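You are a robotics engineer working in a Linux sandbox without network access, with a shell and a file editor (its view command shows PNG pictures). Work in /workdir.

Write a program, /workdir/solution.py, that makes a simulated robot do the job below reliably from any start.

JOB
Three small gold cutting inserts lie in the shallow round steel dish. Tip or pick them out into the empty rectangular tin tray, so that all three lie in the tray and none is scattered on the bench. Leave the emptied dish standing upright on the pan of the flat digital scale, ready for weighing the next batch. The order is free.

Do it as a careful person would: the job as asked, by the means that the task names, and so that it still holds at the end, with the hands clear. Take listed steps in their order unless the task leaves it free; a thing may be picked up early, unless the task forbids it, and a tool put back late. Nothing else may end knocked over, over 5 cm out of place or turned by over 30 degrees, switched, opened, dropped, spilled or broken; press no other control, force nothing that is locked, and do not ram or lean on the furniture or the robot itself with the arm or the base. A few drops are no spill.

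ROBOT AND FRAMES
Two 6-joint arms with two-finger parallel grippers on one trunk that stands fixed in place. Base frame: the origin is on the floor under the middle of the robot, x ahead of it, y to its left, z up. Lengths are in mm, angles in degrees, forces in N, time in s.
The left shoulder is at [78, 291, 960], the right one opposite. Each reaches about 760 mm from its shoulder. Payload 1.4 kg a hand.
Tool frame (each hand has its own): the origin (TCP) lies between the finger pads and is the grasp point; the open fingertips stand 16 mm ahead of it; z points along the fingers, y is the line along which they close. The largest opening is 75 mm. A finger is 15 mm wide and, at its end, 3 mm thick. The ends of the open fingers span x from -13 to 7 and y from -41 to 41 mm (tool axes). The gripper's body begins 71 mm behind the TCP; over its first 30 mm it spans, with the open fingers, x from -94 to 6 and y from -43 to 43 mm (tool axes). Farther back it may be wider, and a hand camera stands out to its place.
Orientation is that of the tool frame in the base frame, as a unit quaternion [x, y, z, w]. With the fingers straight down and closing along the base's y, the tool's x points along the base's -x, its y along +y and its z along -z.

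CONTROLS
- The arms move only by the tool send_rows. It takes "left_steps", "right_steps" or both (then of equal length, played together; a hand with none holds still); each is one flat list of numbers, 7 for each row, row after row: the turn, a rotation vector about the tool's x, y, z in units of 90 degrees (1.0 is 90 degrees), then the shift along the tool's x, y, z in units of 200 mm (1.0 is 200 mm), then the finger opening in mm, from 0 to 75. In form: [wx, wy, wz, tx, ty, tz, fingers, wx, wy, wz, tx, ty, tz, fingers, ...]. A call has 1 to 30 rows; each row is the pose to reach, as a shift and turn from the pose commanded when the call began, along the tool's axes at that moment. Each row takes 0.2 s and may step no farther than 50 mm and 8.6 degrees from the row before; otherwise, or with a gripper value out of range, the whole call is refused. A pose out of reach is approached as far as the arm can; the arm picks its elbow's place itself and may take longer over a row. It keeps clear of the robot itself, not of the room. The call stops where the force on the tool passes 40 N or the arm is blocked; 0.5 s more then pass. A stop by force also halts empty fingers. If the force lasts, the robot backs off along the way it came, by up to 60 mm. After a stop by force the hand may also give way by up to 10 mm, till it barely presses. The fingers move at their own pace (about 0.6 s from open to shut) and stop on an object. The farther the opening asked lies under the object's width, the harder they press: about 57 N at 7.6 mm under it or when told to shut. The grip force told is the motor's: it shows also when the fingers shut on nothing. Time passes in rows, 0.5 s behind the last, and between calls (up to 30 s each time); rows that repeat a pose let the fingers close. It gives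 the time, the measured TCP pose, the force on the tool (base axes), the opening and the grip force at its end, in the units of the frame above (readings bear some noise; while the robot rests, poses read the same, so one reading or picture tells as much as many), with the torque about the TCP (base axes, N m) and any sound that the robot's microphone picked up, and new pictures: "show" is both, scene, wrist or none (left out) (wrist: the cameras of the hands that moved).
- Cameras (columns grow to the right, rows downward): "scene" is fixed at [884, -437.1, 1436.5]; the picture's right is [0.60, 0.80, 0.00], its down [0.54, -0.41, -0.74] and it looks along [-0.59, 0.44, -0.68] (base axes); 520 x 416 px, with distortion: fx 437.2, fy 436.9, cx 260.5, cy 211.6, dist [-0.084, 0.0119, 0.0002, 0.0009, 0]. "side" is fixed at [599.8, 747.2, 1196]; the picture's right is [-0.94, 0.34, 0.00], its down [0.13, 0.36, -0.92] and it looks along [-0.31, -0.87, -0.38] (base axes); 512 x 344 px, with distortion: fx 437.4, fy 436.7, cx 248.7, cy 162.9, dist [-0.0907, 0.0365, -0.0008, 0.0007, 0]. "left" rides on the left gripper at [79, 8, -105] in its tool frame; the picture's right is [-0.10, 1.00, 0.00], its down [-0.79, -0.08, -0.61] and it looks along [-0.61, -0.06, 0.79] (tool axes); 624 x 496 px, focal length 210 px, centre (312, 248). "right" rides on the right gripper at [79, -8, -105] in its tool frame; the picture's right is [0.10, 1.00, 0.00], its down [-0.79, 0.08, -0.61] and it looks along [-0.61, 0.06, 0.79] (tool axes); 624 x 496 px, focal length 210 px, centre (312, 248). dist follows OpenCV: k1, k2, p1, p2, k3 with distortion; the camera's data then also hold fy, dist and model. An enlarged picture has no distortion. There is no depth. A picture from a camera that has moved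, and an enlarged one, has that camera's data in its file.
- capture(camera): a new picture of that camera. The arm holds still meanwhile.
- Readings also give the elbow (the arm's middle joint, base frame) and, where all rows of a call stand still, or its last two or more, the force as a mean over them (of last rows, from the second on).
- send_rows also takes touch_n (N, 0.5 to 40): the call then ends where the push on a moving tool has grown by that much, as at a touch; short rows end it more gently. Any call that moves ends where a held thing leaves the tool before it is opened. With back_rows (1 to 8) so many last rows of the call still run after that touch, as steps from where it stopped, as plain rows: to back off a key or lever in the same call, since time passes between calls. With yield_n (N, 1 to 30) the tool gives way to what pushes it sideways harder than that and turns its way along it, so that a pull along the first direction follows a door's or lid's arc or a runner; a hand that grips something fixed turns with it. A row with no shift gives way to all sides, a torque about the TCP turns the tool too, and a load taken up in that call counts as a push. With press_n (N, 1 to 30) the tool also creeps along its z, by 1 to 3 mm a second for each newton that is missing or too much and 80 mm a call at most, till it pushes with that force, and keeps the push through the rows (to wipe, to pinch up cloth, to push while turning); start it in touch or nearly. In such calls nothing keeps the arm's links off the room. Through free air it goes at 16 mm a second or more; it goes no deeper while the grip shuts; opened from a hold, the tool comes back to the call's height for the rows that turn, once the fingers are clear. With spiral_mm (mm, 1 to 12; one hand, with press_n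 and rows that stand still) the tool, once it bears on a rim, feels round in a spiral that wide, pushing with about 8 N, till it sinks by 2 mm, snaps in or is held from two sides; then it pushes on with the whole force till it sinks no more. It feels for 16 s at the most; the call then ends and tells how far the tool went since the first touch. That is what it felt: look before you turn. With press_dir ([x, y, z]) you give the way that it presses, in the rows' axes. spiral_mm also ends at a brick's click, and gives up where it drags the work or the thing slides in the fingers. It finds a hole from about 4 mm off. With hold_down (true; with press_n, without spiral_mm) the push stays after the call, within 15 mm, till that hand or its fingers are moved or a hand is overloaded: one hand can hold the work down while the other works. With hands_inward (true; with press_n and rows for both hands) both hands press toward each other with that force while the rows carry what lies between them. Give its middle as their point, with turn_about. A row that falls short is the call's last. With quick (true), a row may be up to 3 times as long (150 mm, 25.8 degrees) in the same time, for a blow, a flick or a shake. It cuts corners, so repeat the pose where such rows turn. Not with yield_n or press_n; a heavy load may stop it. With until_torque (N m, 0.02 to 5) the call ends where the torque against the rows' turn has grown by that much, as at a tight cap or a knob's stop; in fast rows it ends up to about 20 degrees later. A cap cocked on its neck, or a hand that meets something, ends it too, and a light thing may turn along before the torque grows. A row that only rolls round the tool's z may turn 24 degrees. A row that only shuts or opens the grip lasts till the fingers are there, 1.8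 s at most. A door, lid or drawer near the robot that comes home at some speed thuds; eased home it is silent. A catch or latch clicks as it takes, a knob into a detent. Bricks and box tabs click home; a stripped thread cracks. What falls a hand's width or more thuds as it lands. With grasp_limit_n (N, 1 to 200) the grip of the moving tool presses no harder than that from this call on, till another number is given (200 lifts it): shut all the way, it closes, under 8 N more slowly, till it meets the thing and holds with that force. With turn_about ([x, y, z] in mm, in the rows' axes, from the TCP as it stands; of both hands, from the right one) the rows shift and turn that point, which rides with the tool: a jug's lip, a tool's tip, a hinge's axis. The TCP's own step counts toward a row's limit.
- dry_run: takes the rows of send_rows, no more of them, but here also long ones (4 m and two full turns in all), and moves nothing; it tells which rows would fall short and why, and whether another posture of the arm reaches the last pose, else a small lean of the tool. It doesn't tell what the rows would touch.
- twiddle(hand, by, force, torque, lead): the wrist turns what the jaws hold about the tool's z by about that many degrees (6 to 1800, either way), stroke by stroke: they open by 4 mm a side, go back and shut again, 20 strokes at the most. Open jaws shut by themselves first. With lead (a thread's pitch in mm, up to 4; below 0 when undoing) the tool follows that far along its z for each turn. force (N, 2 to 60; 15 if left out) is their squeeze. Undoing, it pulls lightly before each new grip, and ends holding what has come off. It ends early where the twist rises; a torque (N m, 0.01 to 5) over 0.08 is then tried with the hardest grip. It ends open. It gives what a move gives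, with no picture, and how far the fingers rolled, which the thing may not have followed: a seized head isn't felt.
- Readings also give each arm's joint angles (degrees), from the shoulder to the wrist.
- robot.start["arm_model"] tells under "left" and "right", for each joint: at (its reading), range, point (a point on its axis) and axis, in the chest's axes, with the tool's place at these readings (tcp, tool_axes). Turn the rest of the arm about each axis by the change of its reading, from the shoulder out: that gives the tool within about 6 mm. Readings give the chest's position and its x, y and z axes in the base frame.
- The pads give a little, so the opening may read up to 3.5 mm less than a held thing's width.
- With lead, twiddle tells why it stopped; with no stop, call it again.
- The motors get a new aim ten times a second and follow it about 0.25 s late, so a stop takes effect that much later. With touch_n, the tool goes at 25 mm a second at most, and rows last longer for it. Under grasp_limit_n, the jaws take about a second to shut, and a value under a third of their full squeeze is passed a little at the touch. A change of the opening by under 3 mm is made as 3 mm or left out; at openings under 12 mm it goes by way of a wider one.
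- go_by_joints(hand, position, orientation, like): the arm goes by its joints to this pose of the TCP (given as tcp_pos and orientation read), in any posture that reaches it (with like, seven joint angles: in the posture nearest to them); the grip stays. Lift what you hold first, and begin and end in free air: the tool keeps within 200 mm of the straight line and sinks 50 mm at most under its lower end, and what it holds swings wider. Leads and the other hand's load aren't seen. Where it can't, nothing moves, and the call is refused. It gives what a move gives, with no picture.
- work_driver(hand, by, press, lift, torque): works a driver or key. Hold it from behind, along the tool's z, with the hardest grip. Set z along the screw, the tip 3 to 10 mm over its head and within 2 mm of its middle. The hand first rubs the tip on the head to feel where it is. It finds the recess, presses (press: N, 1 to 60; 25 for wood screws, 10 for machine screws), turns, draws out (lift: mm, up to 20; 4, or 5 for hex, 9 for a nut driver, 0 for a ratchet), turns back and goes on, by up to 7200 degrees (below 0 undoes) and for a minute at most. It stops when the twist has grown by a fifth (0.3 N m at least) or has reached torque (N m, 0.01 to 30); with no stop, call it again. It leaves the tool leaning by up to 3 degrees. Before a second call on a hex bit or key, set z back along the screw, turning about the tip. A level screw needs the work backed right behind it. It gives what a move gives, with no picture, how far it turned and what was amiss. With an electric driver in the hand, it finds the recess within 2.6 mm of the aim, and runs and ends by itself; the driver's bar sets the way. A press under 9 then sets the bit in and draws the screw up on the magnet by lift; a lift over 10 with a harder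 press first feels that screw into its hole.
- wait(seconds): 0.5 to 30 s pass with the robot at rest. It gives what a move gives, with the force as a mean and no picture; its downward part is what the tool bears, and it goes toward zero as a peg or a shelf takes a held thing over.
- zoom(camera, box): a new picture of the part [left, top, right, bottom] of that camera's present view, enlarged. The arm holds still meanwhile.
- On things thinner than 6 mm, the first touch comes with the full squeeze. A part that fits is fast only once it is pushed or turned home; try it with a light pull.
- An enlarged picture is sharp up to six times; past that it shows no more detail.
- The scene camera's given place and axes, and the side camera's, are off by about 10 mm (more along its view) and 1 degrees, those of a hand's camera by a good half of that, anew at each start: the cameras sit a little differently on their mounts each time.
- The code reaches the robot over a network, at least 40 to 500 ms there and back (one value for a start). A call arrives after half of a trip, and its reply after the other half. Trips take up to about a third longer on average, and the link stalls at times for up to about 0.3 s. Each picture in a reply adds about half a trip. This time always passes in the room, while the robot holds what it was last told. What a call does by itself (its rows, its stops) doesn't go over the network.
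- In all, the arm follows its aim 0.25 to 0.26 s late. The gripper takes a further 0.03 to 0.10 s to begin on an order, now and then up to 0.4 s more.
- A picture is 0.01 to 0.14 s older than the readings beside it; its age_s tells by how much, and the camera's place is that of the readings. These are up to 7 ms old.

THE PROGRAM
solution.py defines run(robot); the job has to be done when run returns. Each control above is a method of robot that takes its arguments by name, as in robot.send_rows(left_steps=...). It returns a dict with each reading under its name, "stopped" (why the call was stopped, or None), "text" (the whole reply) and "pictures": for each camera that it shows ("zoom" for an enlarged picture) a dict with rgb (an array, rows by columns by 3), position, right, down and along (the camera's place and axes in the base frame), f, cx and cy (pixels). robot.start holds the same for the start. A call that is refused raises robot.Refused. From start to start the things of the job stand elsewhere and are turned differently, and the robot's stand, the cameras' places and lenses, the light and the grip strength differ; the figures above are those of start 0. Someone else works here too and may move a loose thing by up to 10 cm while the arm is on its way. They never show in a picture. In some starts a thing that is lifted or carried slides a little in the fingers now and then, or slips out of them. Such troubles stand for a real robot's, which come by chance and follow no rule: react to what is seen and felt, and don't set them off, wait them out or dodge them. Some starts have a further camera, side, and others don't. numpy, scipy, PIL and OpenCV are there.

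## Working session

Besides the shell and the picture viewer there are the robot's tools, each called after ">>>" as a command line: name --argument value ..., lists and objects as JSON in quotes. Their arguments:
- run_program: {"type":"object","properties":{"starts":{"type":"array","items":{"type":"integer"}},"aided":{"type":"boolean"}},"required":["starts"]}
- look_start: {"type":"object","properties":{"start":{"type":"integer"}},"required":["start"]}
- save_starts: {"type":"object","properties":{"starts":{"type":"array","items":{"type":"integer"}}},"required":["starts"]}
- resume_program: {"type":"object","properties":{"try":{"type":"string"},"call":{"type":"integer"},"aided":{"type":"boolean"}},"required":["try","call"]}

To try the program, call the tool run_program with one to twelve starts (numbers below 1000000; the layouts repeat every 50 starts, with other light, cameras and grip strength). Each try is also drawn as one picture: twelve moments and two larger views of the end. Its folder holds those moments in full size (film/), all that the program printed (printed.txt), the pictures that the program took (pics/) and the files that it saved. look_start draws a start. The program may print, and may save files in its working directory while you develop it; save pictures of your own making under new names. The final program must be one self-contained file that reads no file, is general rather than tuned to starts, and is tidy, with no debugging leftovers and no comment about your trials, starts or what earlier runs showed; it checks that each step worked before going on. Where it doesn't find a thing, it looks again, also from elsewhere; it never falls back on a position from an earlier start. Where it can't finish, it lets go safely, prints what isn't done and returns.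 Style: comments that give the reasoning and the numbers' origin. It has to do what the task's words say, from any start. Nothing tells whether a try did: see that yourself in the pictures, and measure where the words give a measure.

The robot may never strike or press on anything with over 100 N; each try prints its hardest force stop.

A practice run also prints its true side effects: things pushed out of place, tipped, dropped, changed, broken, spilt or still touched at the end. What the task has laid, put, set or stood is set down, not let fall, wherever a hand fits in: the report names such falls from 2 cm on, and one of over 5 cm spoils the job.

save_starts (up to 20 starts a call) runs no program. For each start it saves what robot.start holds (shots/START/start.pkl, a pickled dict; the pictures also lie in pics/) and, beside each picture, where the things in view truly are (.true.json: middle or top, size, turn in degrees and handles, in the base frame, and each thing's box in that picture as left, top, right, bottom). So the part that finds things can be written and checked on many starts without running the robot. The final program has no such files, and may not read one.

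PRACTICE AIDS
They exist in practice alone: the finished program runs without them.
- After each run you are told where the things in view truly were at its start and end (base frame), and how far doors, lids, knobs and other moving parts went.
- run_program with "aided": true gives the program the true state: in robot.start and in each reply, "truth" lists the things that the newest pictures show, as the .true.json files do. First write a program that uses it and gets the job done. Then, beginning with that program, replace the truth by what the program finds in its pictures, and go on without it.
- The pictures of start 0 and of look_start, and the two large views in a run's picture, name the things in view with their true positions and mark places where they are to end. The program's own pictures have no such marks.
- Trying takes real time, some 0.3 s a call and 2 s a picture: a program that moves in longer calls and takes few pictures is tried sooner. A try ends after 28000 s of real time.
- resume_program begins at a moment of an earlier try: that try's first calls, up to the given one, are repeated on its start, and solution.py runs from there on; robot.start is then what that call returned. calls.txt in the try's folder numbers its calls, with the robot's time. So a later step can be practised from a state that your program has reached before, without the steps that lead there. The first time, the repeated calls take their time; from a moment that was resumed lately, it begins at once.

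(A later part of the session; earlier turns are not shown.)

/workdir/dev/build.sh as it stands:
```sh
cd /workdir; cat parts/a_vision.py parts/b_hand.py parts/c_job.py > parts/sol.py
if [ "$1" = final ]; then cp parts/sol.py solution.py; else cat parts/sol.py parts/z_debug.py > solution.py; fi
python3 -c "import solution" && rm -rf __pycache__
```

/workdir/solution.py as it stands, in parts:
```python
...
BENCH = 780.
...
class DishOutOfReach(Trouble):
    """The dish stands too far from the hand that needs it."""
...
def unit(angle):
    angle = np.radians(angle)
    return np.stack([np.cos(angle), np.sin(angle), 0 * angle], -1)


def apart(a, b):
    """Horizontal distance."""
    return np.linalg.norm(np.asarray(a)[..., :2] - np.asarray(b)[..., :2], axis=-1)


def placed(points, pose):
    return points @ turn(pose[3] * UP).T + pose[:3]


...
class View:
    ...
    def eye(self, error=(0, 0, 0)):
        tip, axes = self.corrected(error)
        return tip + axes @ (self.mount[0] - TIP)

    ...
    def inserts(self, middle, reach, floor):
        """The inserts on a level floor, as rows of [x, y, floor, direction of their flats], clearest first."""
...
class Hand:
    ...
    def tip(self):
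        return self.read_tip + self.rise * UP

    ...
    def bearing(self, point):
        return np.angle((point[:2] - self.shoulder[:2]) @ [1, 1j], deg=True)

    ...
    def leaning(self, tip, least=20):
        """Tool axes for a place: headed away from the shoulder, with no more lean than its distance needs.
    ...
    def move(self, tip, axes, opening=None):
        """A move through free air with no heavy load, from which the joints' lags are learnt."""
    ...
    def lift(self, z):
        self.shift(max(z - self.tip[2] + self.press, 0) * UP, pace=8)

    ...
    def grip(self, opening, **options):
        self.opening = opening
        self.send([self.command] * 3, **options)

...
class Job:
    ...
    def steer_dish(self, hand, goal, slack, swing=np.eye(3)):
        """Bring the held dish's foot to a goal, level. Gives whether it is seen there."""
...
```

```bash
cd /workdir; grep -n -B3 -A6 'search tray.*(0.62' runs/013_start420/out.txt | cut -c1-200; echo; grep -n -B3 -A6 'search scale.*(0.39' runs/013_start726/out.txt | cut -c1-200; echo; grep -n -B1 -A3 'search scale.*(0.54' runs/013_start573/out.txt | cut -c1-200; sed -n '/find l dish/,$p' runs/013_start163/out.txt | cut -c1-190
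```

```text
14-#10 move [ 406.2 -293.1 1000. ] R 60 -> True tip [ 404.1 -292.2  999.5] press 0.6 w 60.0 rise -3.0 lean 20 elb 90 
15-#11 search tray [ 538.2 -290.5  780.    33.7] 250 (1.50,1.50,5) -> (0.84,[ 561.  -283.2  780.    33.5],[-0.6 -1.2  3.3])  [L6]
16-#11 find r tray -> [ 561.  -283.2  780.    33.5]  
17:#12 search tray [ 561.  -283.2  780.    33.5] 130 (1.50,1.50,5) -> (0.62,[ 571.7 -290.4  780.    33.6],[-1.7 -1.4  5. ])  [L7]
18-> find r tray
19-#13 move [ 429.1 -287.6 1000. ] R 60 -> True tip [ 427.3 -287.7  999.4] press 3.2 w 60.0 rise 0.3 lean 20 elb 84 
20-#14 search tray [ 561.  -283.2  780.    33.5] 250 (1.50,1.50,5) -> (0.81,[ 557.7 -283.   780.    33.9],[-0.8  0.3  0.3])  [L8]
21-#14 find r tray -> [ 557.7 -283.   780.    33.9]  
22-#15 search tray [ 557.7 -283.   780.    33.9] 130 (1.50,1.50,5) -> (0.84,[ 557.7 -280.6  780.    33.8],[ 1.2  0.3 -1.8])  [L9]
23-#15 inserts [ 557.7 -280.6  780.    33.8] 110 784.00 -> []  [L10]

193-#133 search dish [0. 0. 0. 0.] 30 (6,6,10) -> (0.77,[-1.2 -0.3  0.  -5.6],[-0.9  0.7 -0.9])  [L49]
194-#133 see_dish -> True foot [427.6 148.9 815.6] up [-0.7 -0.8] 
195-#133 steer_dish l [429.7 148.6 816. ] 25 R -> True  
196:#134 search scale [453.3 130.8 780.    2.3] 130 (1.50,1.50,5) -> (0.39,[466.3 128.5 780.  181.4],[-0.5 -0.   1.2])  [L50]
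197-> steer_dish l [471.3 131.5 811. ] 8
198-#135 shift [ 44.  -17.   -5.6] R 10 False -> True tip [488.1 194.9 836. ] press -8.1 w 2.5 rise 2.3 lean 31 elb 102 
199-#136 search dish [0. 0. 0. 0.] 30 (6,6,10) -> (0.79,[-0.3 -0.3 -0.  -3.2],[ 0.2 -0.4  0.4])  [L51]
200-#136 see_dish -> True foot [471.9 133.  809.9] up [0.3 0.1] 
201-#136 steer_dish l [471.3 131.5 811. ] 8 -> True  
202-#136 carry_to_pan l -> True  

194-#133 steer_dish l [478.6 134.5 816. ] 25 R -> True  
195:#134 search scale [502.4 119.1 780.  356.4] 130 (1.50,1.50,5) -> (0.54,[500.6 128.  780.  356.2],[-0.1  0.  -0.8])  [L50]
196-> steer_dish l [518.5 126.8 811. ] 8
197-#135 shift [42.4 -7.2 -7.9] R 10 False -> True tip [541.2 186.4 837. ] press -9.8 w 4.3 rise 1.4 lean 37 elb 97 
198-#136 search dish [0. 0. 0. 0.] 30 (6,6,10) -> (0.79,[-0.6  0.5 -0.  -4.6],[ 0.4  0.8 -0. ])  [L51]
> find l dish
#102 move [ 420.2   47.6 1000. ] R 60 -> True tip [420.   48.4 999.5] press -2.7 w 60.0 rise 0.0 lean 20 elb 59 
#103 camera_place -> ([  79.1    7.3 -102.1],0.85)  [L39]
#104 search dish [528.3 -28.1 780.   -4.8] 250 (4,4,6) -> (0.75,[532.3  -0.4 780.    4.6],[-0.6 -3.7  3.3])  [L40]
#104 find l dish -> [532.3  -0.4 780.    4.6]  
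> find l scale
#105 move [ 322.1  232.7 1000. ] R 60 -> True tip [ 322.3  234.3 1000.6] press 2.5 w 60.0 rise 3.3 lean 21 elb 103 
#106 search scale [450. 200. 780.   0.] 250 (1.50,1.50,5) -> (0.80,[505.1 198.5 780.    2.4],[-0.7 -1.   4.2])  [L41]
#106 find l scale -> [505.1 198.5 780.    2.4]  
> take_dish l
#107 move [561.6  61.  850. ] R 36 -> True tip [561.1  61.2 849.7] press -2.8 w 36.0 rise 7.4 lean 35 elb 64 
#108 search dish [0. 0. 0. 0.] 130 (4,4,10) -> (0.78,[  2.6 -18.   -0.    4. ],[0.8 0.9 3. ])  [L42]
#108 see_dish -> True foot [536.1 -19.5 777.8] up [-0.9  0.8] 
#109 move [565.7  42.2 847.3] R 36 -> True tip [564.8  43.5 846.4] press -1.7 w 36.0 rise 7.4 lean 38 elb 66 
#110 search dish [0. 0. 0. 0.] 130 (4,4,10) -> (0.79,[-0.8 -1.2 -0.   0.1],[ 0.4 -0.5  1.9])  [L43]
#110 see_dish -> True foot [534.8 -21.2 776.5] up [-0.4  1.2] 
#111 shift [  0.3  -3.1 -25.9] -> True tip [565.8  40.  821. ] press 1.4 w 36.0 rise 7.4 lean 38 elb 67 
#112 shift [ -0.6  -0.  -20.6] -> True tip [566.   39.2 802.3] press 4.6 w 36.0 rise 7.4 lean 37 elb 67 
#113 search dish [0. 0. 0. 0.] 30 (1.50,1.50,5) -> (0.71,[-1.5  3.6  0.  -3.1],[-0.1 -0.3 -1.8])  [L44]
#113 see_dish -> True foot [533.1 -17.5 778.3] up [-0.1  1.1] 
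#114 grip 0 -> None tip [567.5  35.2 805.4] press 4.1 w 5.2 rise 7.4 lean 38 elb 67 
#114 take_dish l -> True  
> carry_to_pan l
#115 shift [ 0.  0. 35.] R 10 False -> True tip [557.3  41.9 814.5] press -16.7 w 4.9 rise 7.4 lean 34 elb 64 
#116 search dish [0. 0. 0. 0.] 30 (6,6,10) -> (0.74,[ 0.2 -4.   0.  -2. ],[-3.   4.6 -2.1])  [L45]
#116 see_dish -> True foot [524.1 -12.  783.2] up [-2.  -4.4] 
> steer_dish l [533.1 -17.5 816. ] 25
#117 shift [10.  -3.3 27.3] R 10 False -> True tip [565.8  45.5 843.3] press -7.7 w 4.9 rise 7.4 lean 35 elb 56 
#118 search dish [0. 0. 0. 0.] 30 (6,6,10) -> (0.72,[-0.   2.2  0.  -3.1],[-1.6  0.4 -2.7])  [L46]
#118 see_dish -> True foot [532.2  -7.1 816.5] up [-0.7 -3.4] 
#119 shift [ 1.2 -8.9 -4.1] R 10 False -> True tip [567.   36.7 837.2] press -13.4 w 4.9 rise 7.4 lean 37 elb 56 
#120 search dish [0. 0. 0. 0.] 30 (6,6,10) -> (0.73,[-0.  -0.1 -0.  -4.1],[ 0.1 -0.1  0.2])  [L47]
#120 see_dish -> True foot [532.7 -17.2 813.6] up [ 0.2 -0.4] 
#120 steer_dish l [533.1 -17.5 816. ] 25 -> True  
> steer_dish l [479.1 208.8 816. ] 25 R
#121 shift [-76.  235.    2.2] R 10 False -> True tip [490.4 266.4 845.3] press -13.7 w 4.6 rise 7.4 lean 37 elb 108 
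#122 search dish [0. 0. 0. 0.] 30 (6,6,10) -> (0.74,[ 1.   0.6  0.  -0.5],[-0.8  2.7 -0.4])  [L48]
#122 see_dish -> True foot [480.9 204.3 821.2] up [-2.8 -0.5] 
#122 steer_dish l [479.1 208.8 816. ] 25 R -> True  
#123 search scale [505.1 198.5 780.    2.4] 130 (1.50,1.50,5) -> (0.75,[509.8 177.8 780.    4. ],[-0.6 -0.5  2.2])  [L49]
> steer_dish l [527.8 179.  811. ] 8
#124 shift [ 48.1 -25.  -11.3] R 10 False -> True tip [537.1 244.  835.2] press -10.6 w 4.6 rise 9.6 lean 36 elb 92 
#125 search dish [0. 0. 0. 0.] 30 (6,6,10) -> (0.74,[-0.  -0.5  0.  -2.1],[ 0.8  0.7 -1.5])  [L50]
#125 see_dish -> True foot [527.  180.7 812.3] up [-0.9  0.8] 
#125 steer_dish l [527.8 179.  811. ] 8 -> True  
#125 carry_to_pan l -> True  
#126 shift [ 0.8 -1.7 -8.3] -> True tip [539.3 241.1 829.5] press -10.7 w 4.6 rise 9.6 lean 36 elb 91 
#127 shift [-1.   0.8 -3. ] -> True tip [540.4 242.2 827. ] press -10.4 w 4.6 rise 9.6 lean 36 elb 91 
#128 shift [-1.8  0.1 -3. ] -> True tip [538.6 242.9 825.7] press -8.6 w 4.6 rise 9.6 lean 36 elb 91 
#129 shift [-0. -0. -3.] -> True tip [537.6 243.2 821.7] press -9.6 w 4.6 rise 9.6 lean 35 elb 91 
#130 shift [ 0.2 -0.6 -3. ] -> True tip [537.6 242.2 821.5] press -6.6 w 4.6 rise 9.6 lean 35 elb 91 
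#131 shift [ 0.  0. -3.] -> True tip [537.9 242.3 821.1] press -3.9 w 4.6 rise 9.6 lean 35 elb 91 
#132 shift [ 0. -0. -3.] -> True tip [537.7 241.4 821. ] press -1.7 w 4.6 rise 9.6 lean 35 elb 91 
#133 shift [ 0.  0. -3.] -> True tip [537.9 241.2 820.7] press -0.6 w 4.6 rise 9.6 lean 35 elb 91 
#134 shift [-0.  0. -3.] -> True tip [537.9 241.4 820.7] press 2.7 w 4.6 rise 9.6 lean 35 elb 91 
#135 shift [-0.  0. -3.] -> True tip [537.8 241.  820.4] press 4.8 w 4.6 rise 9.6 lean 36 elb 91 
#135 lower [537.9 242.3 820.9] -> True tip [537.8 241.  820.4] press 4.8 w 4.6 rise 9.6 lean 36 elb 91 
#136 shift [0.  0.  4.8] -> True tip [537.8 241.1 820.5] press 0.2 w 4.6 rise 9.6 lean 36 elb 91 
#137 grip 36 -> None tip [544.1 239.8 822.5] press 2.3 w 35.4 rise 9.6 lean 37 elb 91 
#138 shift [ 0.   0.  57.3] -> True tip [545.8 238.  874.3] press -4.2 w 35.4 rise 9.6 lean 40 elb 91 
> find l dish
#139 move [ 399.1  213.3 1000. ] R 60 -> True tip [399.6 213.4 999.6] press -0.1 w 59.4 rise 9.6 lean 20 elb 84 
#140 search dish [0. 0. 0. 0.] 250 (4,4,6) -> (0.77,[-6.  12.4  0.  -3.2],[ 0.8  4.2 -3.1])  [L51]
#140 search dish [0. 0. 0. 0.] 250 (4,4,6) -> (0.78,[-4.6 10.1 -0.  -6.4],[-0.3  1.5  0.4])  [L52]
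#140 search dish [0. 0. 0. 0.] 250 (4,4,6) -> (0.69,[-46.6   9.3  -0.   -0.3],[-1.5  7.5  0.5])  [L53]
#140 search dish [0. 0. 0. 0.] 250 (4,4,6) -> (0.75,[  2.9 -22.7   0.   -0.9],[-7.7  1.5 -0.6])  [L54]
#140 search dish [0. 0. 0. 0.] 250 (4,4,6) -> (0.75,[38.  11.  -0.  -4.1],[ 0.9 -5.2  1. ])  [L55]
#140 search dish [0. 0. 0. 0.] 250 (4,4,6) -> (0.62,[11.  29.  -0.  -1.4],[ 2.3 -3.3  2.9])  [L56]
#140 see_dish -> True foot [527.5 191.8 800.8] up [-1.5 -0.3] 
#140 find l dish -> [527.5 191.8 800.8   0. ]  
#141 search scale [509.8 177.8 780.    4. ] 130 (1.50,1.50,5) -> (0.85,[504.8 190.4 780.    2.4],[-0.2  0.4 -0.6])  [L57]
#142 move [300. 350. 980.] R -> True tip [300.2 350.5 979.6] press 0.1 w 59.4 rise 9.0 lean 10 elb 104 
```

```bash
cd /workdir; cat > dev/faults.py <<'E'


# dev only: faults made by the program itself, keyed on the thousands of the start number
import os as _os
_K = int(_os.getcwd().split('start')[-1]) // 1000 if 'start' in _os.getcwd() else 0
_done = set()
def _once(k):
    if k in _done: return False
    _done.add(k); print('FAULT', k); return True
def _before(cls, name, f):
    old = getattr(cls, name)
    def new(self, *a, **k):
        f(self, *a, **k); return old(self, *a, **k)
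    setattr(cls, name, new)
def _drop(h):
    h.grip(30); h.lift(h.tip[2] + 45); h.grip(0)
def _lay(j):
    h, d, t = j.right, j.poses['dish'], j.poses['tray']
    if _K == 1 and _once('bench'):
        way = (t - d)[:3] / apart(t, d); p = d[:3] + 100 * way; p[2] = BENCH + 48
        h.move(p, h.leaning(p)); _drop(h)
    if _K in (2, 3, 4, 12) and _once('wall'):
        p = d[:3] + 62 * unit(h.bearing(d) + {2: 180, 3: 0, 4: -90, 12: -135}[_K]); p[2] = BENCH + 50
        h.move(p, h.leaning(p)); _drop(h)
    if _K == 13 and _once('flare'):
        way = (t - d)[:3] / apart(t, d); p = d[:3] + 80 * way; p[2] = BENCH + 50
        h.move(p, h.leaning(p)); _drop(h)
    if _K == 7 and _once('tray belief'):
        j.poses['tray'] = t + [-70, 70, 0, 15]
_before(Job, 'lay_in_tray', _lay)
def _pick(j, inserts):
    if _K == 7 and _once('dish belief'):
        j.poses['dish'] = j.poses['dish'] + [-60, -80, 0, 0]; inserts[:, :2] += [-60, -80]
    if _K == 9 and _once('right reach'): raise DishOutOfReach('x')
_before(Job, 'pick', _pick)
def _take(j, h):
    if _K == 7 and _once('dish belief 2'): j.poses['dish'] = j.poses['dish'] + [-90, 40, 0, 0]
    if _K == 8 and _once('left reach'): raise DishOutOfReach('x')
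_before(Job, 'take_dish', _take)
def _carry(j, h):
    if _K == 10 and _once('scale belief'): j.poses['scale'] = j.poses['scale'] + [70, 70, 0, 10]
    if _K == 11 and _once('scale belief'): j.poses['scale'] = j.poses['scale'] + [-95, -20, 0, 0]
_before(Job, 'carry_to_pan', _carry)
_steers = [0]
def _steer(j, h, goal, slack, swing=np.eye(3)):
    _steers[0] += 1
    if _steers[0] == 2 and _K in (5, 6, 14) and _once('dish drop'):
        if _K != 5:
            g = placed(np.array([20, -85 - (25 if _K == 6 else 0), 36]), j.poses['scale'])
            j.steer_dish(h, g, 15)
        j._up = j.dish_up
        h.grip(40); h.lift(h.tip[2] + 30); h.grip(0)
_before(Job, 'steer_dish', _steer)
E
sh dev/build.sh; cat dev/faults.py >> solution.py; python3 -c "import solution"; rm -rf __pycache__
```

```text
(no output)
```

>>> run_program --starts '[1029,2030,3031,5032,6033,7034]' --aided true

```text
start 1029: the program ran to its end; ended at 306 s after 191 calls; force stops 0; side effects: none; picture: runs/014_start1029/film.png
truly, at the start (base frame, mm): carbide turning insert middle [465.0, 2.0, 796.0], turned -90.0 degrees; tin tray top [487.0, -284.0, 783.0], turned -110.0 degrees; carbide turning insert middle [465.0, -42.0, 796.0], turned -90.0 degrees; carbide turning insert middle [504.0, -20.0, 796.0], turned -90.0 degrees; steel parts dish middle [480.0, -20.0, 801.0], turned -90.0 degrees; parts scale pan top [468.0, 180.0, 798.0], turned -90.0 degrees; tin tray middle [487.0, -284.0, 789.0], turned -110.0 degrees; parts scale tare button middle [364.0, 125.0, 799.0], slid to -0.0 (shut 0.0, open 2.0); flat steel bar middle [585.0, 400.0, 782.0], turned -85.0 degrees; parts scale middle [450.0, 180.0, 789.0], turned -90.0 degrees; vice jaw middle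 [285.0, 800.0, 850.0], slid to 0.0 (shut 0.0, open 80.0); vice screw bar middle [210.0, 800.0, 826.0], turned to 0.0 degrees (shut 0.0, open 200.0); 4 mm twist drill bit middle [625.0, 260.0, 827.0], turned 90.0 degrees; 5 mm twist drill bit middle [625.0, 230.0, 833.0], turned -145.0 degrees; centre punch middle [700.0, -231.0, 785.0], turned -22.0 degrees
truly, at the end (base frame, mm): carbide turning insert middle [488.0, -285.0, 786.0], turned -138.0 degrees; tin tray top [487.0, -285.0, 783.0], turned -110.0 degrees; carbide turning insert middle [477.0, -313.0, 786.0], turned -143.0 degrees; carbide turning insert middle [499.0, -256.0, 786.0], turned -135.0 degrees; steel parts dish middle [472.0, 178.0, 819.0], turned -70.0 degrees; parts scale pan top [468.0, 180.0, 798.0], turned -90.0 degrees; tin tray middle [487.0, -285.0, 789.0], turned -110.0 degrees; parts scale tare button middle [364.0, 125.0, 799.0], slid to -0.0 (shut 0.0, open 2.0); parts scale middle [450.0, 180.0, 789.0], turned -90.0 degrees; flat steel bar middle [585.0, 400.0, 782.0], turned -85.0 degrees; 4 mm twist drill bit middle [625.0, 260.0, 827.0], turned 90.0 degrees; 5 mm twist drill bit middle [625.0, 230.0, 833.0], turned -145.0 degrees; drill stand middle [625.0, 200.0, 800.0], turned -90.0 degrees; cut-off axle rod middle [555.0, -600.0, 786.0], turned -87.0 degrees; cut-off bolt middle [599.0, -598.0, 785.0], turned -70.0 degrees
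truly, parts that move: parts scale tare button slides from 0 (shut) to 2 (open) mm: -0 at the start, -0 to -0 on the way, -0 at the end; vice jaw slides from 0 (shut) to 80 (open) mm: 0 at the start, 0 to 0 on the way, 0 at the end; vice screw bar turns from 0 (shut) to 200 (open) degrees: 0 at the start, 0 to 0 on the way, 0 at the end; caliper slider slides from 0 (shut) to 140 (open) mm: 0 at the start, 0 to 0 on the way, 0 at the end
calls 191 cpu 20 picks 4 takes 1 stops 0

start 2030: the program ran to its end; ended at 226 s after 155 calls; force stops 0; side effects: none; picture: runs/014_start2030/film.png
truly, at the start (base frame, mm): carbide turning insert middle [415.0, 52.0, 796.0], turned -90.0 degrees; tin tray top [432.0, -199.0, 783.0], turned 57.0 degrees; carbide turning insert middle [415.0, 8.0, 796.0], turned -90.0 degrees; carbide turning insert middle [454.0, 30.0, 796.0], turned -90.0 degrees; steel parts dish middle [430.0, 30.0, 801.0], turned -90.0 degrees; parts scale pan top [418.0, 230.0, 798.0], turned -90.0 degrees; parts scale tare button middle [314.0, 175.0, 799.0], slid to -0.0 (shut 0.0, open 2.0); parts scale middle [400.0, 230.0, 789.0], turned -90.0 degrees; tin tray middle [432.0, -199.0, 789.0], turned 57.0 degrees; 5 mm twist drill bit middle [575.0, 280.0, 833.0], turned -145.0 degrees; drill stand middle [575.0, 250.0, 800.0], turned -90.0 degrees; 4 mm twist drill bit middle [575.0, 310.0, 827.0], turned 90.0 degrees; centre punch middle [650.0, -180.0, 785.0], turned -22.0 degrees; flat steel bar middle [535.0, 450.0, 782.0], turned -85.0 degrees; digital caliper middle [670.0, 245.0, 784.0], turned -90.0 degrees
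truly, at the end (base frame, mm): carbide turning insert middle [414.0, -227.0, 786.0], turned -127.0 degrees; tin tray top [432.0, -199.0, 783.0], turned 57.0 degrees; carbide turning insert middle [403.0, -19.0, 800.0], turned -15.0 degrees; carbide turning insert middle [434.0, -200.0, 786.0], turned -124.0 degrees; steel parts dish middle [430.0, 30.0, 801.0], turned -90.0 degrees; parts scale pan top [418.0, 230.0, 798.0], turned -90.0 degrees; parts scale middle [400.0, 230.0, 789.0], turned -90.0 degrees; parts scale tare button middle [314.0, 175.0, 799.0], slid to -0.0 (shut 0.0, open 2.0); tin tray middle [432.0, -199.0, 789.0], turned 57.0 degrees; 4 mm twist drill bit middle [575.0, 310.0, 827.0], turned 90.0 degrees; 5 mm twist drill bit middle [575.0, 280.0, 833.0], turned -145.0 degrees; flat steel bar middle [535.0, 450.0, 782.0], turned -85.0 degrees; drill stand middle [575.0, 250.0, 800.0], turned -90.0 degrees; cut-off axle rod middle [505.0, -550.0, 786.0], turned -87.0 degrees; cut-off bolt middle [549.0, -548.0, 785.0], turned -70.0 degrees; caliper slider middle [679.0, 312.0, 787.0], slid to 0.0 (shut 0.0, open 140.0)
truly, parts that move: parts scale tare button slides from 0 (shut) to 2 (open) mm: -0 at the start, -0 to -0 on the way, -0 at the end; caliper slider slides from 0 (shut) to 140 (open) mm: 0 at the start, 0 to 0 on the way, 0 at the end
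calls 155 cpu 13 picks 12 takes 0 stops 0
Stopped: an insert could not be picked up Not done: only 0 of the 3 inserts were seen in the tray. Not done: the dish was not seen standing on the pan.

start 3031: the program ran to its end; ended at 295 s after 171 calls; force stops 0; side effects: none; picture: runs/014_start3031/film.png
truly, at the start (base frame, mm): carbide turning insert middle [465.0, 52.0, 796.0], turned -90.0 degrees; tin tray top [539.0, -183.0, 783.0], turned -75.0 degrees; carbide turning insert middle [465.0, 8.0, 796.0], turned -90.0 degrees; carbide turning insert middle [504.0, 30.0, 796.0], turned -90.0 degrees; steel parts dish middle [480.0, 30.0, 801.0], turned -90.0 degrees; parts scale pan top [468.0, 230.0, 798.0], turned -90.0 degrees; parts scale tare button middle [364.0, 175.0, 799.0], slid to -0.0 (shut 0.0, open 2.0); parts scale middle [450.0, 230.0, 789.0], turned -90.0 degrees; tin tray middle [539.0, -183.0, 789.0], turned -75.0 degrees; 5 mm twist drill bit middle [625.0, 280.0, 833.0], turned -145.0 degrees; drill stand middle [625.0, 250.0, 800.0], turned -90.0 degrees; 4 mm twist drill bit middle [625.0, 310.0, 827.0], turned 90.0 degrees; centre punch middle [700.0, -181.0, 785.0], turned -22.0 degrees
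truly, at the end (base frame, mm): carbide turning insert middle [536.0, -185.0, 786.0], turned -128.0 degrees; tin tray top [539.0, -183.0, 783.0], turned -75.0 degrees; carbide turning insert middle [534.0, -153.0, 786.0], turned -26.0 degrees; carbide turning insert middle [547.0, -214.0, 786.0], turned -133.0 degrees; steel parts dish middle [472.0, 228.0, 819.0], turned -74.0 degrees; parts scale pan top [468.0, 230.0, 798.0], turned -90.0 degrees; parts scale tare button middle [364.0, 175.0, 799.0], slid to -0.0 (shut 0.0, open 2.0); parts scale middle [450.0, 230.0, 789.0], turned -90.0 degrees; tin tray middle [539.0, -183.0, 789.0], turned -75.0 degrees; 4 mm twist drill bit middle [625.0, 310.0, 827.0], turned 90.0 degrees; flat steel bar middle [585.0, 450.0, 782.0], turned -85.0 degrees; 5 mm twist drill bit middle [625.0, 280.0, 833.0], turned -145.0 degrees; cut-off axle rod middle [555.0, -550.0, 786.0], turned -87.0 degrees; drill stand middle [625.0, 250.0, 800.0], turned -90.0 degrees; cut-off bolt middle [599.0, -548.0, 785.0], turned -70.0 degrees
truly, parts that move: parts scale tare button slides from 0 (shut) to 2 (open) mm: -0 at the start, -0 to -0 on the way, -0 at the end; caliper slider slides from 0 (shut) to 140 (open) mm: 0 at the start, 0 to 0 on the way, 0 at the end; left tool rest slides from 0 (shut) to 14 (open) mm: 0 at the start, 0 to 0 on the way, 0 at the end
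calls 171 cpu 19 picks 4 takes 1 stops 0

start 5032: the program ran to its end; ended at 312 s after 200 calls; force stops 0; side effects: none; picture: runs/014_start5032/film.png
truly, at the start (base frame, mm): carbide turning insert middle [465.0, -48.0, 796.0], turned -90.0 degrees; tin tray top [543.0, -365.0, 783.0], turned -105.0 degrees; carbide turning insert middle [465.0, -92.0, 796.0], turned -90.0 degrees; carbide turning insert middle [504.0, -70.0, 796.0], turned -90.0 degrees; steel parts dish middle [480.0, -70.0, 801.0], turned -90.0 degrees; parts scale pan top [468.0, 130.0, 798.0], turned -90.0 degrees; parts scale tare button middle [364.0, 75.0, 799.0], slid to -0.0 (shut 0.0, open 2.0); parts scale middle [450.0, 130.0, 789.0], turned -90.0 degrees; tin tray middle [543.0, -365.0, 789.0], turned -105.0 degrees; 5 mm twist drill bit middle [625.0, 180.0, 833.0], turned -145.0 degrees; drill stand middle [625.0, 150.0, 800.0], turned -90.0 degrees; 4 mm twist drill bit middle [625.0, 210.0, 827.0], turned 90.0 degrees; centre punch middle [700.0, -281.0, 785.0], turned -22.0 degrees
truly, at the end (base frame, mm): carbide turning insert middle [546.0, -336.0, 786.0], turned -146.0 degrees; tin tray top [543.0, -365.0, 783.0], turned -105.0 degrees; carbide turning insert middle [537.0, -366.0, 786.0], turned -149.0 degrees; carbide turning insert middle [533.0, -396.0, 786.0], turned -152.0 degrees; steel parts dish middle [475.0, 127.0, 819.0], turned -68.0 degrees; parts scale pan top [468.0, 130.0, 798.0], turned -90.0 degrees; tin tray middle [543.0, -365.0, 789.0], turned -105.0 degrees; parts scale middle [450.0, 130.0, 789.0], turned -90.0 degrees; parts scale tare button middle [364.0, 75.0, 799.0], slid to -0.0 (shut 0.0, open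 2.0); flat steel bar middle [585.0, 350.0, 782.0], turned -85.0 degrees; 4 mm twist drill bit middle [625.0, 210.0, 827.0], turned 90.0 degrees; 5 mm twist drill bit middle [625.0, 180.0, 833.0], turned -145.0 degrees; drill stand middle [625.0, 150.0, 800.0], turned -90.0 degrees
truly, parts that move: parts scale tare button slides from 0 (shut) to 2 (open) mm: -0 at the start, -0 to -0 on the way, -0 at the end; vice jaw slides from 0 (shut) to 80 (open) mm: 0 at the start, 0 to 0 on the way, 0 at the end; vice screw bar turns from 0 (shut) to 200 (open) degrees: 0 at the start, 0 to 0 on the way, 0 at the end; caliper slider slides from 0 (shut) to 140 (open) mm: 0 at the start, 0 to 0 on the way, 0 at the end; left tool rest slides from 0 (shut) to 14 (open) mm: 0 at the start, 0 to 0 on the way, 0 at the end; left eye shield turns from 0 (shut) to 95 (open) degrees: -0 at the start, -0 to -0 on the way, -0 at the end; left tool rest knob turns from 0 (shut) to 90 (open) degrees: 0 at the start, 0 to 0 on the way, 0 at the end
calls 200 cpu 43 picks 3 takes 3 stops 0

start 6033: the program ran to its end; ended at 285 s after 169 calls; force stops 0; side effects: none; picture: runs/014_start6033/film.png
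truly, at the start (base frame, mm): carbide turning insert middle [415.0, -48.0, 796.0], turned -90.0 degrees; tin tray top [462.0, -307.0, 783.0], turned 158.0 degrees; carbide turning insert middle [415.0, -92.0, 796.0], turned -90.0 degrees; carbide turning insert middle [454.0, -70.0, 796.0], turned -90.0 degrees; steel parts dish middle [430.0, -70.0, 801.0], turned -90.0 degrees; parts scale pan top [418.0, 130.0, 798.0], turned -90.0 degrees; parts scale tare button middle [314.0, 75.0, 799.0], slid to -0.0 (shut 0.0, open 2.0); parts scale middle [400.0, 130.0, 789.0], turned -90.0 degrees; tin tray middle [462.0, -307.0, 789.0], turned 158.0 degrees; 5 mm twist drill bit middle [575.0, 180.0, 833.0], turned -145.0 degrees; centre punch middle [650.0, -280.0, 785.0], turned -22.0 degrees; drill stand middle [575.0, 150.0, 800.0], turned -90.0 degrees; 4 mm twist drill bit middle [575.0, 210.0, 827.0], turned 90.0 degrees; flat steel bar middle [535.0, 350.0, 782.0], turned -85.0 degrees
truly, at the end (base frame, mm): carbide turning insert middle [489.0, -322.0, 786.0], turned -140.0 degrees; tin tray top [462.0, -309.0, 783.0], turned 158.0 degrees; carbide turning insert middle [458.0, -311.0, 786.0], turned -140.0 degrees; carbide turning insert middle [430.0, -297.0, 786.0], turned -137.0 degrees; steel parts dish middle [424.0, 125.0, 819.0], turned -88.0 degrees; parts scale pan top [418.0, 130.0, 798.0], turned -90.0 degrees; tin tray middle [462.0, -309.0, 789.0], turned 158.0 degrees; flat steel bar middle [535.0, 350.0, 782.0], turned -85.0 degrees; parts scale middle [400.0, 130.0, 789.0], turned -90.0 degrees; parts scale tare button middle [314.0, 75.0, 799.0], slid to -0.0 (shut 0.0, open 2.0); 4 mm twist drill bit middle [575.0, 210.0, 827.0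], turned 90.0 degrees; 5 mm twist drill bit middle [575.0, 180.0, 833.0], turned -145.0 degrees; drill stand middle [575.0, 150.0, 800.0], turned -90.0 degrees; centre punch middle [650.0, -280.0, 785.0], turned -22.0 degrees; cut-off axle rod middle [505.0, -650.0, 786.0], turned -87.0 degrees; cut-off bolt middle [549.0, -648.0, 785.0], turned -70.0 degrees
truly, parts that move: parts scale tare button slides from 0 (shut) to 2 (open) mm: -0 at the start, -0 to -0 on the way, -0 at the end; vice jaw slides from 0 (shut) to 80 (open) mm: 0 at the start, 0 to 0 on the way, 0 at the end; caliper slider slides from 0 (shut) to 140 (open) mm: 0 at the start, 0 to 0 on the way, 0 at the end
calls 169 cpu 37 picks 3 takes 2 stops 0

start 7034: the program ran to its end; ended at 333 s after 229 calls; force stops 0; side effects: none; picture: runs/014_start7034/film.png
truly, at the start (base frame, mm): carbide turning insert middle [465.0, 2.0, 796.0], turned -90.0 degrees; tin tray top [535.0, -305.0, 783.0], turned -100.0 degrees; carbide turning insert middle [465.0, -42.0, 796.0], turned -90.0 degrees; carbide turning insert middle [504.0, -20.0, 796.0], turned -90.0 degrees; steel parts dish middle [480.0, -20.0, 801.0], turned -90.0 degrees; parts scale pan top [468.0, 180.0, 798.0], turned -90.0 degrees; parts scale tare button middle [364.0, 125.0, 799.0], slid to -0.0 (shut 0.0, open 2.0); parts scale middle [450.0, 180.0, 789.0], turned -90.0 degrees; tin tray middle [535.0, -305.0, 789.0], turned -100.0 degrees; 5 mm twist drill bit middle [625.0, 230.0, 833.0], turned -145.0 degrees; drill stand middle [625.0, 200.0, 800.0], turned -90.0 degrees; 4 mm twist drill bit middle [625.0, 260.0, 827.0], turned 90.0 degrees; flat steel bar middle [585.0, 400.0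, 782.0], turned -85.0 degrees
truly, at the end (base frame, mm): carbide turning insert middle [537.0, -275.0, 786.0], turned -137.0 degrees; tin tray top [535.0, -305.0, 783.0], turned -100.0 degrees; carbide turning insert middle [533.0, -306.0, 786.0], turned -141.0 degrees; carbide turning insert middle [527.0, -336.0, 786.0], turned -145.0 degrees; steel parts dish middle [477.0, 171.0, 819.0], turned -62.0 degrees; parts scale pan top [468.0, 180.0, 798.0], turned -90.0 degrees; parts scale tare button middle [364.0, 125.0, 799.0], slid to -0.0 (shut 0.0, open 2.0); parts scale middle [450.0, 180.0, 789.0], turned -90.0 degrees; tin tray middle [535.0, -305.0, 789.0], turned -100.0 degrees; flat steel bar middle [585.0, 400.0, 782.0], turned -85.0 degrees; 4 mm twist drill bit middle [625.0, 260.0, 827.0], turned 90.0 degrees; 5 mm twist drill bit middle [625.0, 230.0, 833.0], turned -145.0 degrees; drill stand middle [625.0, 200.0, 800.0], turned -90.0 degrees; cut-off axle rod middle [555.0, -600.0, 786.0], turned -87.0 degrees; cut-off bolt middle [599.0, -598.0, 785.0], turned -70.0 degrees
truly, parts that move: parts scale tare button slides from 0 (shut) to 2 (open) mm: -0 at the start, -0 to -0 on the way, -0 at the end; caliper slider slides from 0 (shut) to 140 (open) mm: 0 at the start, 0 to 0 on the way, 0 at the end; left tool rest slides from 0 (shut) to 14 (open) mm: 0 at the start, 0 to 0 on the way, 0 at the end; left eye shield turns from 0 (shut) to 95 (open) degrees: -0 at the start, -0 to -0 on the way, -0 at the end
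calls 229 cpu 38 picks 4 takes 4 stops 0
```

```bash
cd /workdir; sed -n '/FAULT/,$p' runs/014_start2030/out.txt | cut -c1-190 | grep -v 'shift \[.*-12. \]' | head -70
```

```text
FAULT wall
#35 move [381.6  -8.7 830. ] R -> True tip [381.   -9.4 826.8] press -4.3 w 11.4 rise -1.4 lean 19 elb 96 
#36 grip 30 -> None tip [381.2 -10.5 826.5] press -4.3 w 30.2 rise -1.4 lean 19 elb 96 
#37 shift [ 0.   0.  40.7] -> True tip [377.9 -10.6 865.4] press -3.5 w 30.2 rise -1.4 lean 22 elb 97 
#38 grip 0 -> None tip [378.1 -10.  866.8] press -1.9 w 0.0 rise -1.4 lean 23 elb 97 
> lay_in_tray
#39 move [ 435.5 -201.4  828. ] R -> True tip [ 434.  -200.6  826. ] press -2.0 w 0.0 rise -1.4 lean 19 elb 110 
#39 lay_in_tray -> None  
> find r dish
#40 move [ 329.7  -55.7 1000. ] R 60 -> True tip [330.2 -54.9 997.9] press -1.4 w 60.3 rise -1.4 lean 20 elb 85 
#41 search dish [427.6  32.9 780.   -2. ] 250 (1.50,1.50,5) -> (0.87,[431.6  31.2 780.    0.6],[ 0.  -0.1  0.4])  [L12]
#41 find r dish -> [431.6  31.2 780.    0.6]  
#42 search dish [431.6  31.2 780.    0.6] 130 (1.50,1.50,5) -> (0.88,[428.   26.6 780.   -2.5],[-0.5  0.7 -3.3])  [L13]
#42 inserts [428.   26.6 780.   -2.5] 62 794.00 -> [[416.3  50.8 794.   44.5] [454.1  27.7 794.   43.8] [405.7 -17.1 794.   -4.8]]  [L14]
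> pick [[416.3  50.8 794.   44.5] [454.1  27.7 794.   43.8] [405.7 -17.1 794.   -4.8]]
#43 move [405.7 -17.1 844. ] R 28 -> True tip [408.  -16.1 844.4] press -1.5 w 27.4 rise -4.3 lean 20 elb 87 
#44 search dish [428.   26.6 780.   -2.5] 130 (1.50,1.50,5) -> (0.85,[429.9  28.1 780.   -1.4],[0.2 0.4 1.6])  [L15]
#44 inserts [429.9  28.1 780.   -1.4] 62 794.00 -> [[454.2  30.9 794.  -42.8] [416.   53.1 794.   42.3]]  [L16]
#45 move [454.2  30.9 844. ] R 28 -> True tip [454.3  31.8 845.9] press 1.9 w 27.4 rise -2.7 lean 20 elb 65 
#46 search dish [429.9  28.1 780.   -1.4] 130 (1.50,1.50,5) -> (0.90,[428.2  34.5 780.    1.7],[-0.1 -0.3 -0.1])  [L17]
#46 inserts [428.2  34.5 780.    1.7] 62 794.00 -> [[401.2 -12.8 794.  -18.3] [415.3  60.2 794.  -44.8] [453.8  36.  794.  -44.6]]  [L18]
#50 shift [ 0.6 -0.4 -7.1] -> True tip [454.9  33.9 801.7] press -1.2 w 27.4 rise -2.8 lean 18 elb 64 
#51 shift [-0.8  1.5 -3. ] -> True tip [453.1  36.4 800.3] press 0.0 w 27.4 rise -2.8 lean 18 elb 64 
#52 shift [ 0. -0. -3.] -> True tip [453.6  36.8 798.1] press 0.7 w 27.4 rise -2.8 lean 18 elb 64 
#53 shift [ 0.1 -0.5 -3. ] -> True tip [454.5  37.5 796.6] press 3.1 w 27.4 rise -2.8 lean 18 elb 64 
#54 shift [-0. -0. -3.] -> True tip [454.1  37.2 795.7] press 3.3 w 27.4 rise -2.8 lean 18 elb 64 
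#55 shift [-0. -0. -3.] -> True tip [454.2  37.3 795.5] press 6.3 w 27.4 rise -2.8 lean 18 elb 64 
#55 lower [453.8  36.  796. ] -> True tip [454.2  37.3 795.5] press 6.3 w 27.4 rise -2.8 lean 18 elb 64 
#56 inserts [454.2  37.3 796. ] 18 794.00 -> [[451.   34.  794.   43.7]]  [L19]
#57 shift [ 0.   0.  28.3] -> True tip [452.5  34.7 814.7] press -2.5 w 27.4 rise -2.3 lean 18 elb 64 
#59 shift [-1.6 -1.8 -6.2] -> True tip [451.6  35.3 801.7] press 3.5 w 27.4 rise -2.3 lean 18 elb 64 
#60 shift [-0.4 -0.9 -3. ] -> True tip [449.9  34.  796.7] press 2.2 w 27.4 rise -2.3 lean 17 elb 64 
#61 shift [ 0.8  0.  -3. ] -> True tip [451.7  31.9 796. ] press 4.3 w 27.4 rise -2.3 lean 17 elb 64 
#62 shift [-0.  0. -3.] -> True tip [451.8  31.9 795.7] press 7.3 w 27.4 rise -2.3 lean 17 elb 64 
#62 lower [451.  34. 796.] -> True tip [451.8  31.9 795.7] press 7.3 w 27.4 rise -2.3 lean 17 elb 64 
#63 inserts [451.8  31.9 796. ] 18 794.00 -> [[452.8  31.8 794.   44.6]]  [L20]
#64 grip 0 -> None tip [453.8  34.  796.3] press 5.9 w 11.4 rise -2.0 lean 18 elb 64 
#65 shift [ 0.   0.  49.5] -> True tip [450.   29.8 834.8] press -5.1 w 11.4 rise -2.0 lean 18 elb 64 
#65 pick [[416.3  50.8 794.   44.5] [454.1  27.7 794.   43.8] [405.7 -17.1 794.   -4.8]] -> True  
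> lay_in_tray
#66 move [ 435.5 -201.4  828. ] R -> True tip [ 435.3 -201.2  826.7] press -0.7 w 11.4 rise -2.0 lean 20 elb 111 
#67 search tray [ 435.5 -201.4  780.    55.8] 130 (1.50,1.50,5) -> (0.85,[ 434.6 -199.5  780.    55.5],[-0.1 -0.3  3. ])  [L21]
#67 inserts [ 434.6 -199.5  780.    55.5] 110 784.00 -> [[ 485.8 -187.   784.     9.9]]  [L22]
#70 shift [  0.9   0.6 -11.5] -> True tip [ 434.2 -199.8  792.1] press -1.4 w 11.4 rise 1.0 lean 18 elb 111 
#71 shift [ 0.3  0.2 -3. ] -> True tip [ 436.4 -199.7  790.6] press 0.1 w 11.4 rise 1.0 lean 18 elb 111 
#72 shift [-0.  0. -3.] -> True tip [ 436.1 -199.5  787.3] press 0.1 w 11.4 rise 1.0 lean 18 elb 111 
#73 shift [-1.1  0.  -3. ] -> True tip [ 435.5 -197.7  787.4] press 3.2 w 11.4 rise 1.0 lean 18 elb 111 
#74 shift [-0. -0. -3.] -> True tip [ 435.5 -197.8  787.1] press 5.5 w 11.4 rise 1.0 lean 18 elb 111 
#74 lower [ 434.6 -199.5  786. ] -> True tip [ 435.5 -197.8  787.1] press 5.5 w 11.4 rise 1.0 lean 18 elb 111 
#75 shift [0.  0.  5.5] -> True tip [ 435.  -197.6  787.9] press 1.0 w 11.4 rise 1.0 lean 18 elb 111 
#76 grip 22 -> None tip [ 434.8 -197.2  788. ] press 1.0 w 22.2 rise 1.0 lean 18 elb 111 
#77 shift [ 0.  0. 56.] -> True tip [ 432.  -197.6  840.9] press -2.2 w 22.2 rise 1.0 lean 21 elb 111 
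#77 lay_in_tray -> None  
> find r dish
#78 move [ 330.6  -54.3 1000. ] R 60 -> True tip [329.4 -53.3 999.8] press -0.9 w 60.3 rise 1.0 lean 20 elb 86 
#79 search dish [428.2  34.5 780.    1.7] 250 (1.50,1.50,5) -> (0.89,[432.3  30.8 780.   -2.3],[-0.1 -0.2 -0.1])  [L23]
#79 find r dish -> [432.3  30.8 780.   -2.3]  
#80 search dish [432.3  30.8 780.   -2.3] 130 (1.50,1.50,5) -> (0.87,[428.   26.3 780.   -4. ],[-0.4  0.7 -4.1])  [L24]
#80 inserts [428.   26.3 780.   -4. ] 62 794.00 -> [[416.4  50.3 794.   44.7] [405.8 -17.4 794.  -12. ]]  [L25]
> pick [[416.4  50.3 794.   44.7] [405.8 -17.4 794.  -12. ]]
#81 move [405.8 -17.4 844. ] R 28 -> True tip [407.6 -17.4 844.8] press -1.2 w 29.6 rise -3.2 lean 20 elb 87 
#82 search dish [428.   26.3 780.   -4. ] 130 (1.50,1.50,5) -> (0.84,[430.   28.4 780.    3.4],[0.2 0.3 0.9])  [L26]
#82 inserts [430.   28.4 780.    3.4] 62 794.00 -> [[416.1  53.3 794.   43.7]]  [L27]
#83 move [416.1  53.3 844. ] R 28 -> True tip [416.5  53.8 845.5] press 0.3 w 27.4 rise -2.3 lean 20 elb 71 
#84 search dish [430.   28.4 780.    3.4] 130 (1.50,1.50,5) -> (0.87,[426.6  34.2 780.    3.8],[-0.1 -0.1 -1.1])  [L28]
#84 inserts [426.6  34.2 780.    3.8] 62 794.00 -> [[401.7 -12.1 794.  -16.2] [414.6  58.4 794.   44.4]]  [L29]
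#88 shift [-0.9  1.2 -8.3] -> True tip [412.8  57.3 799.7] press -1.2 w 27.4 rise -3.4 lean 17 elb 71 
#89 shift [ 1.2  0.8 -3. ] -> True tip [413.5  58.2 797.9] press 0.4 w 27.4 rise -3.4 lean 17 elb 71 
#90 shift [ 0.7  0.2 -3. ] -> True tip [414.3  58.6 795.7] press 1.1 w 27.4 rise -3.4 lean 18 elb 71 
#91 shift [ 0.2 -0.1 -3. ] -> True tip [414.4  58.6 795.6] press 3.3 w 27.4 rise -3.4 lean 18 elb 71 
```

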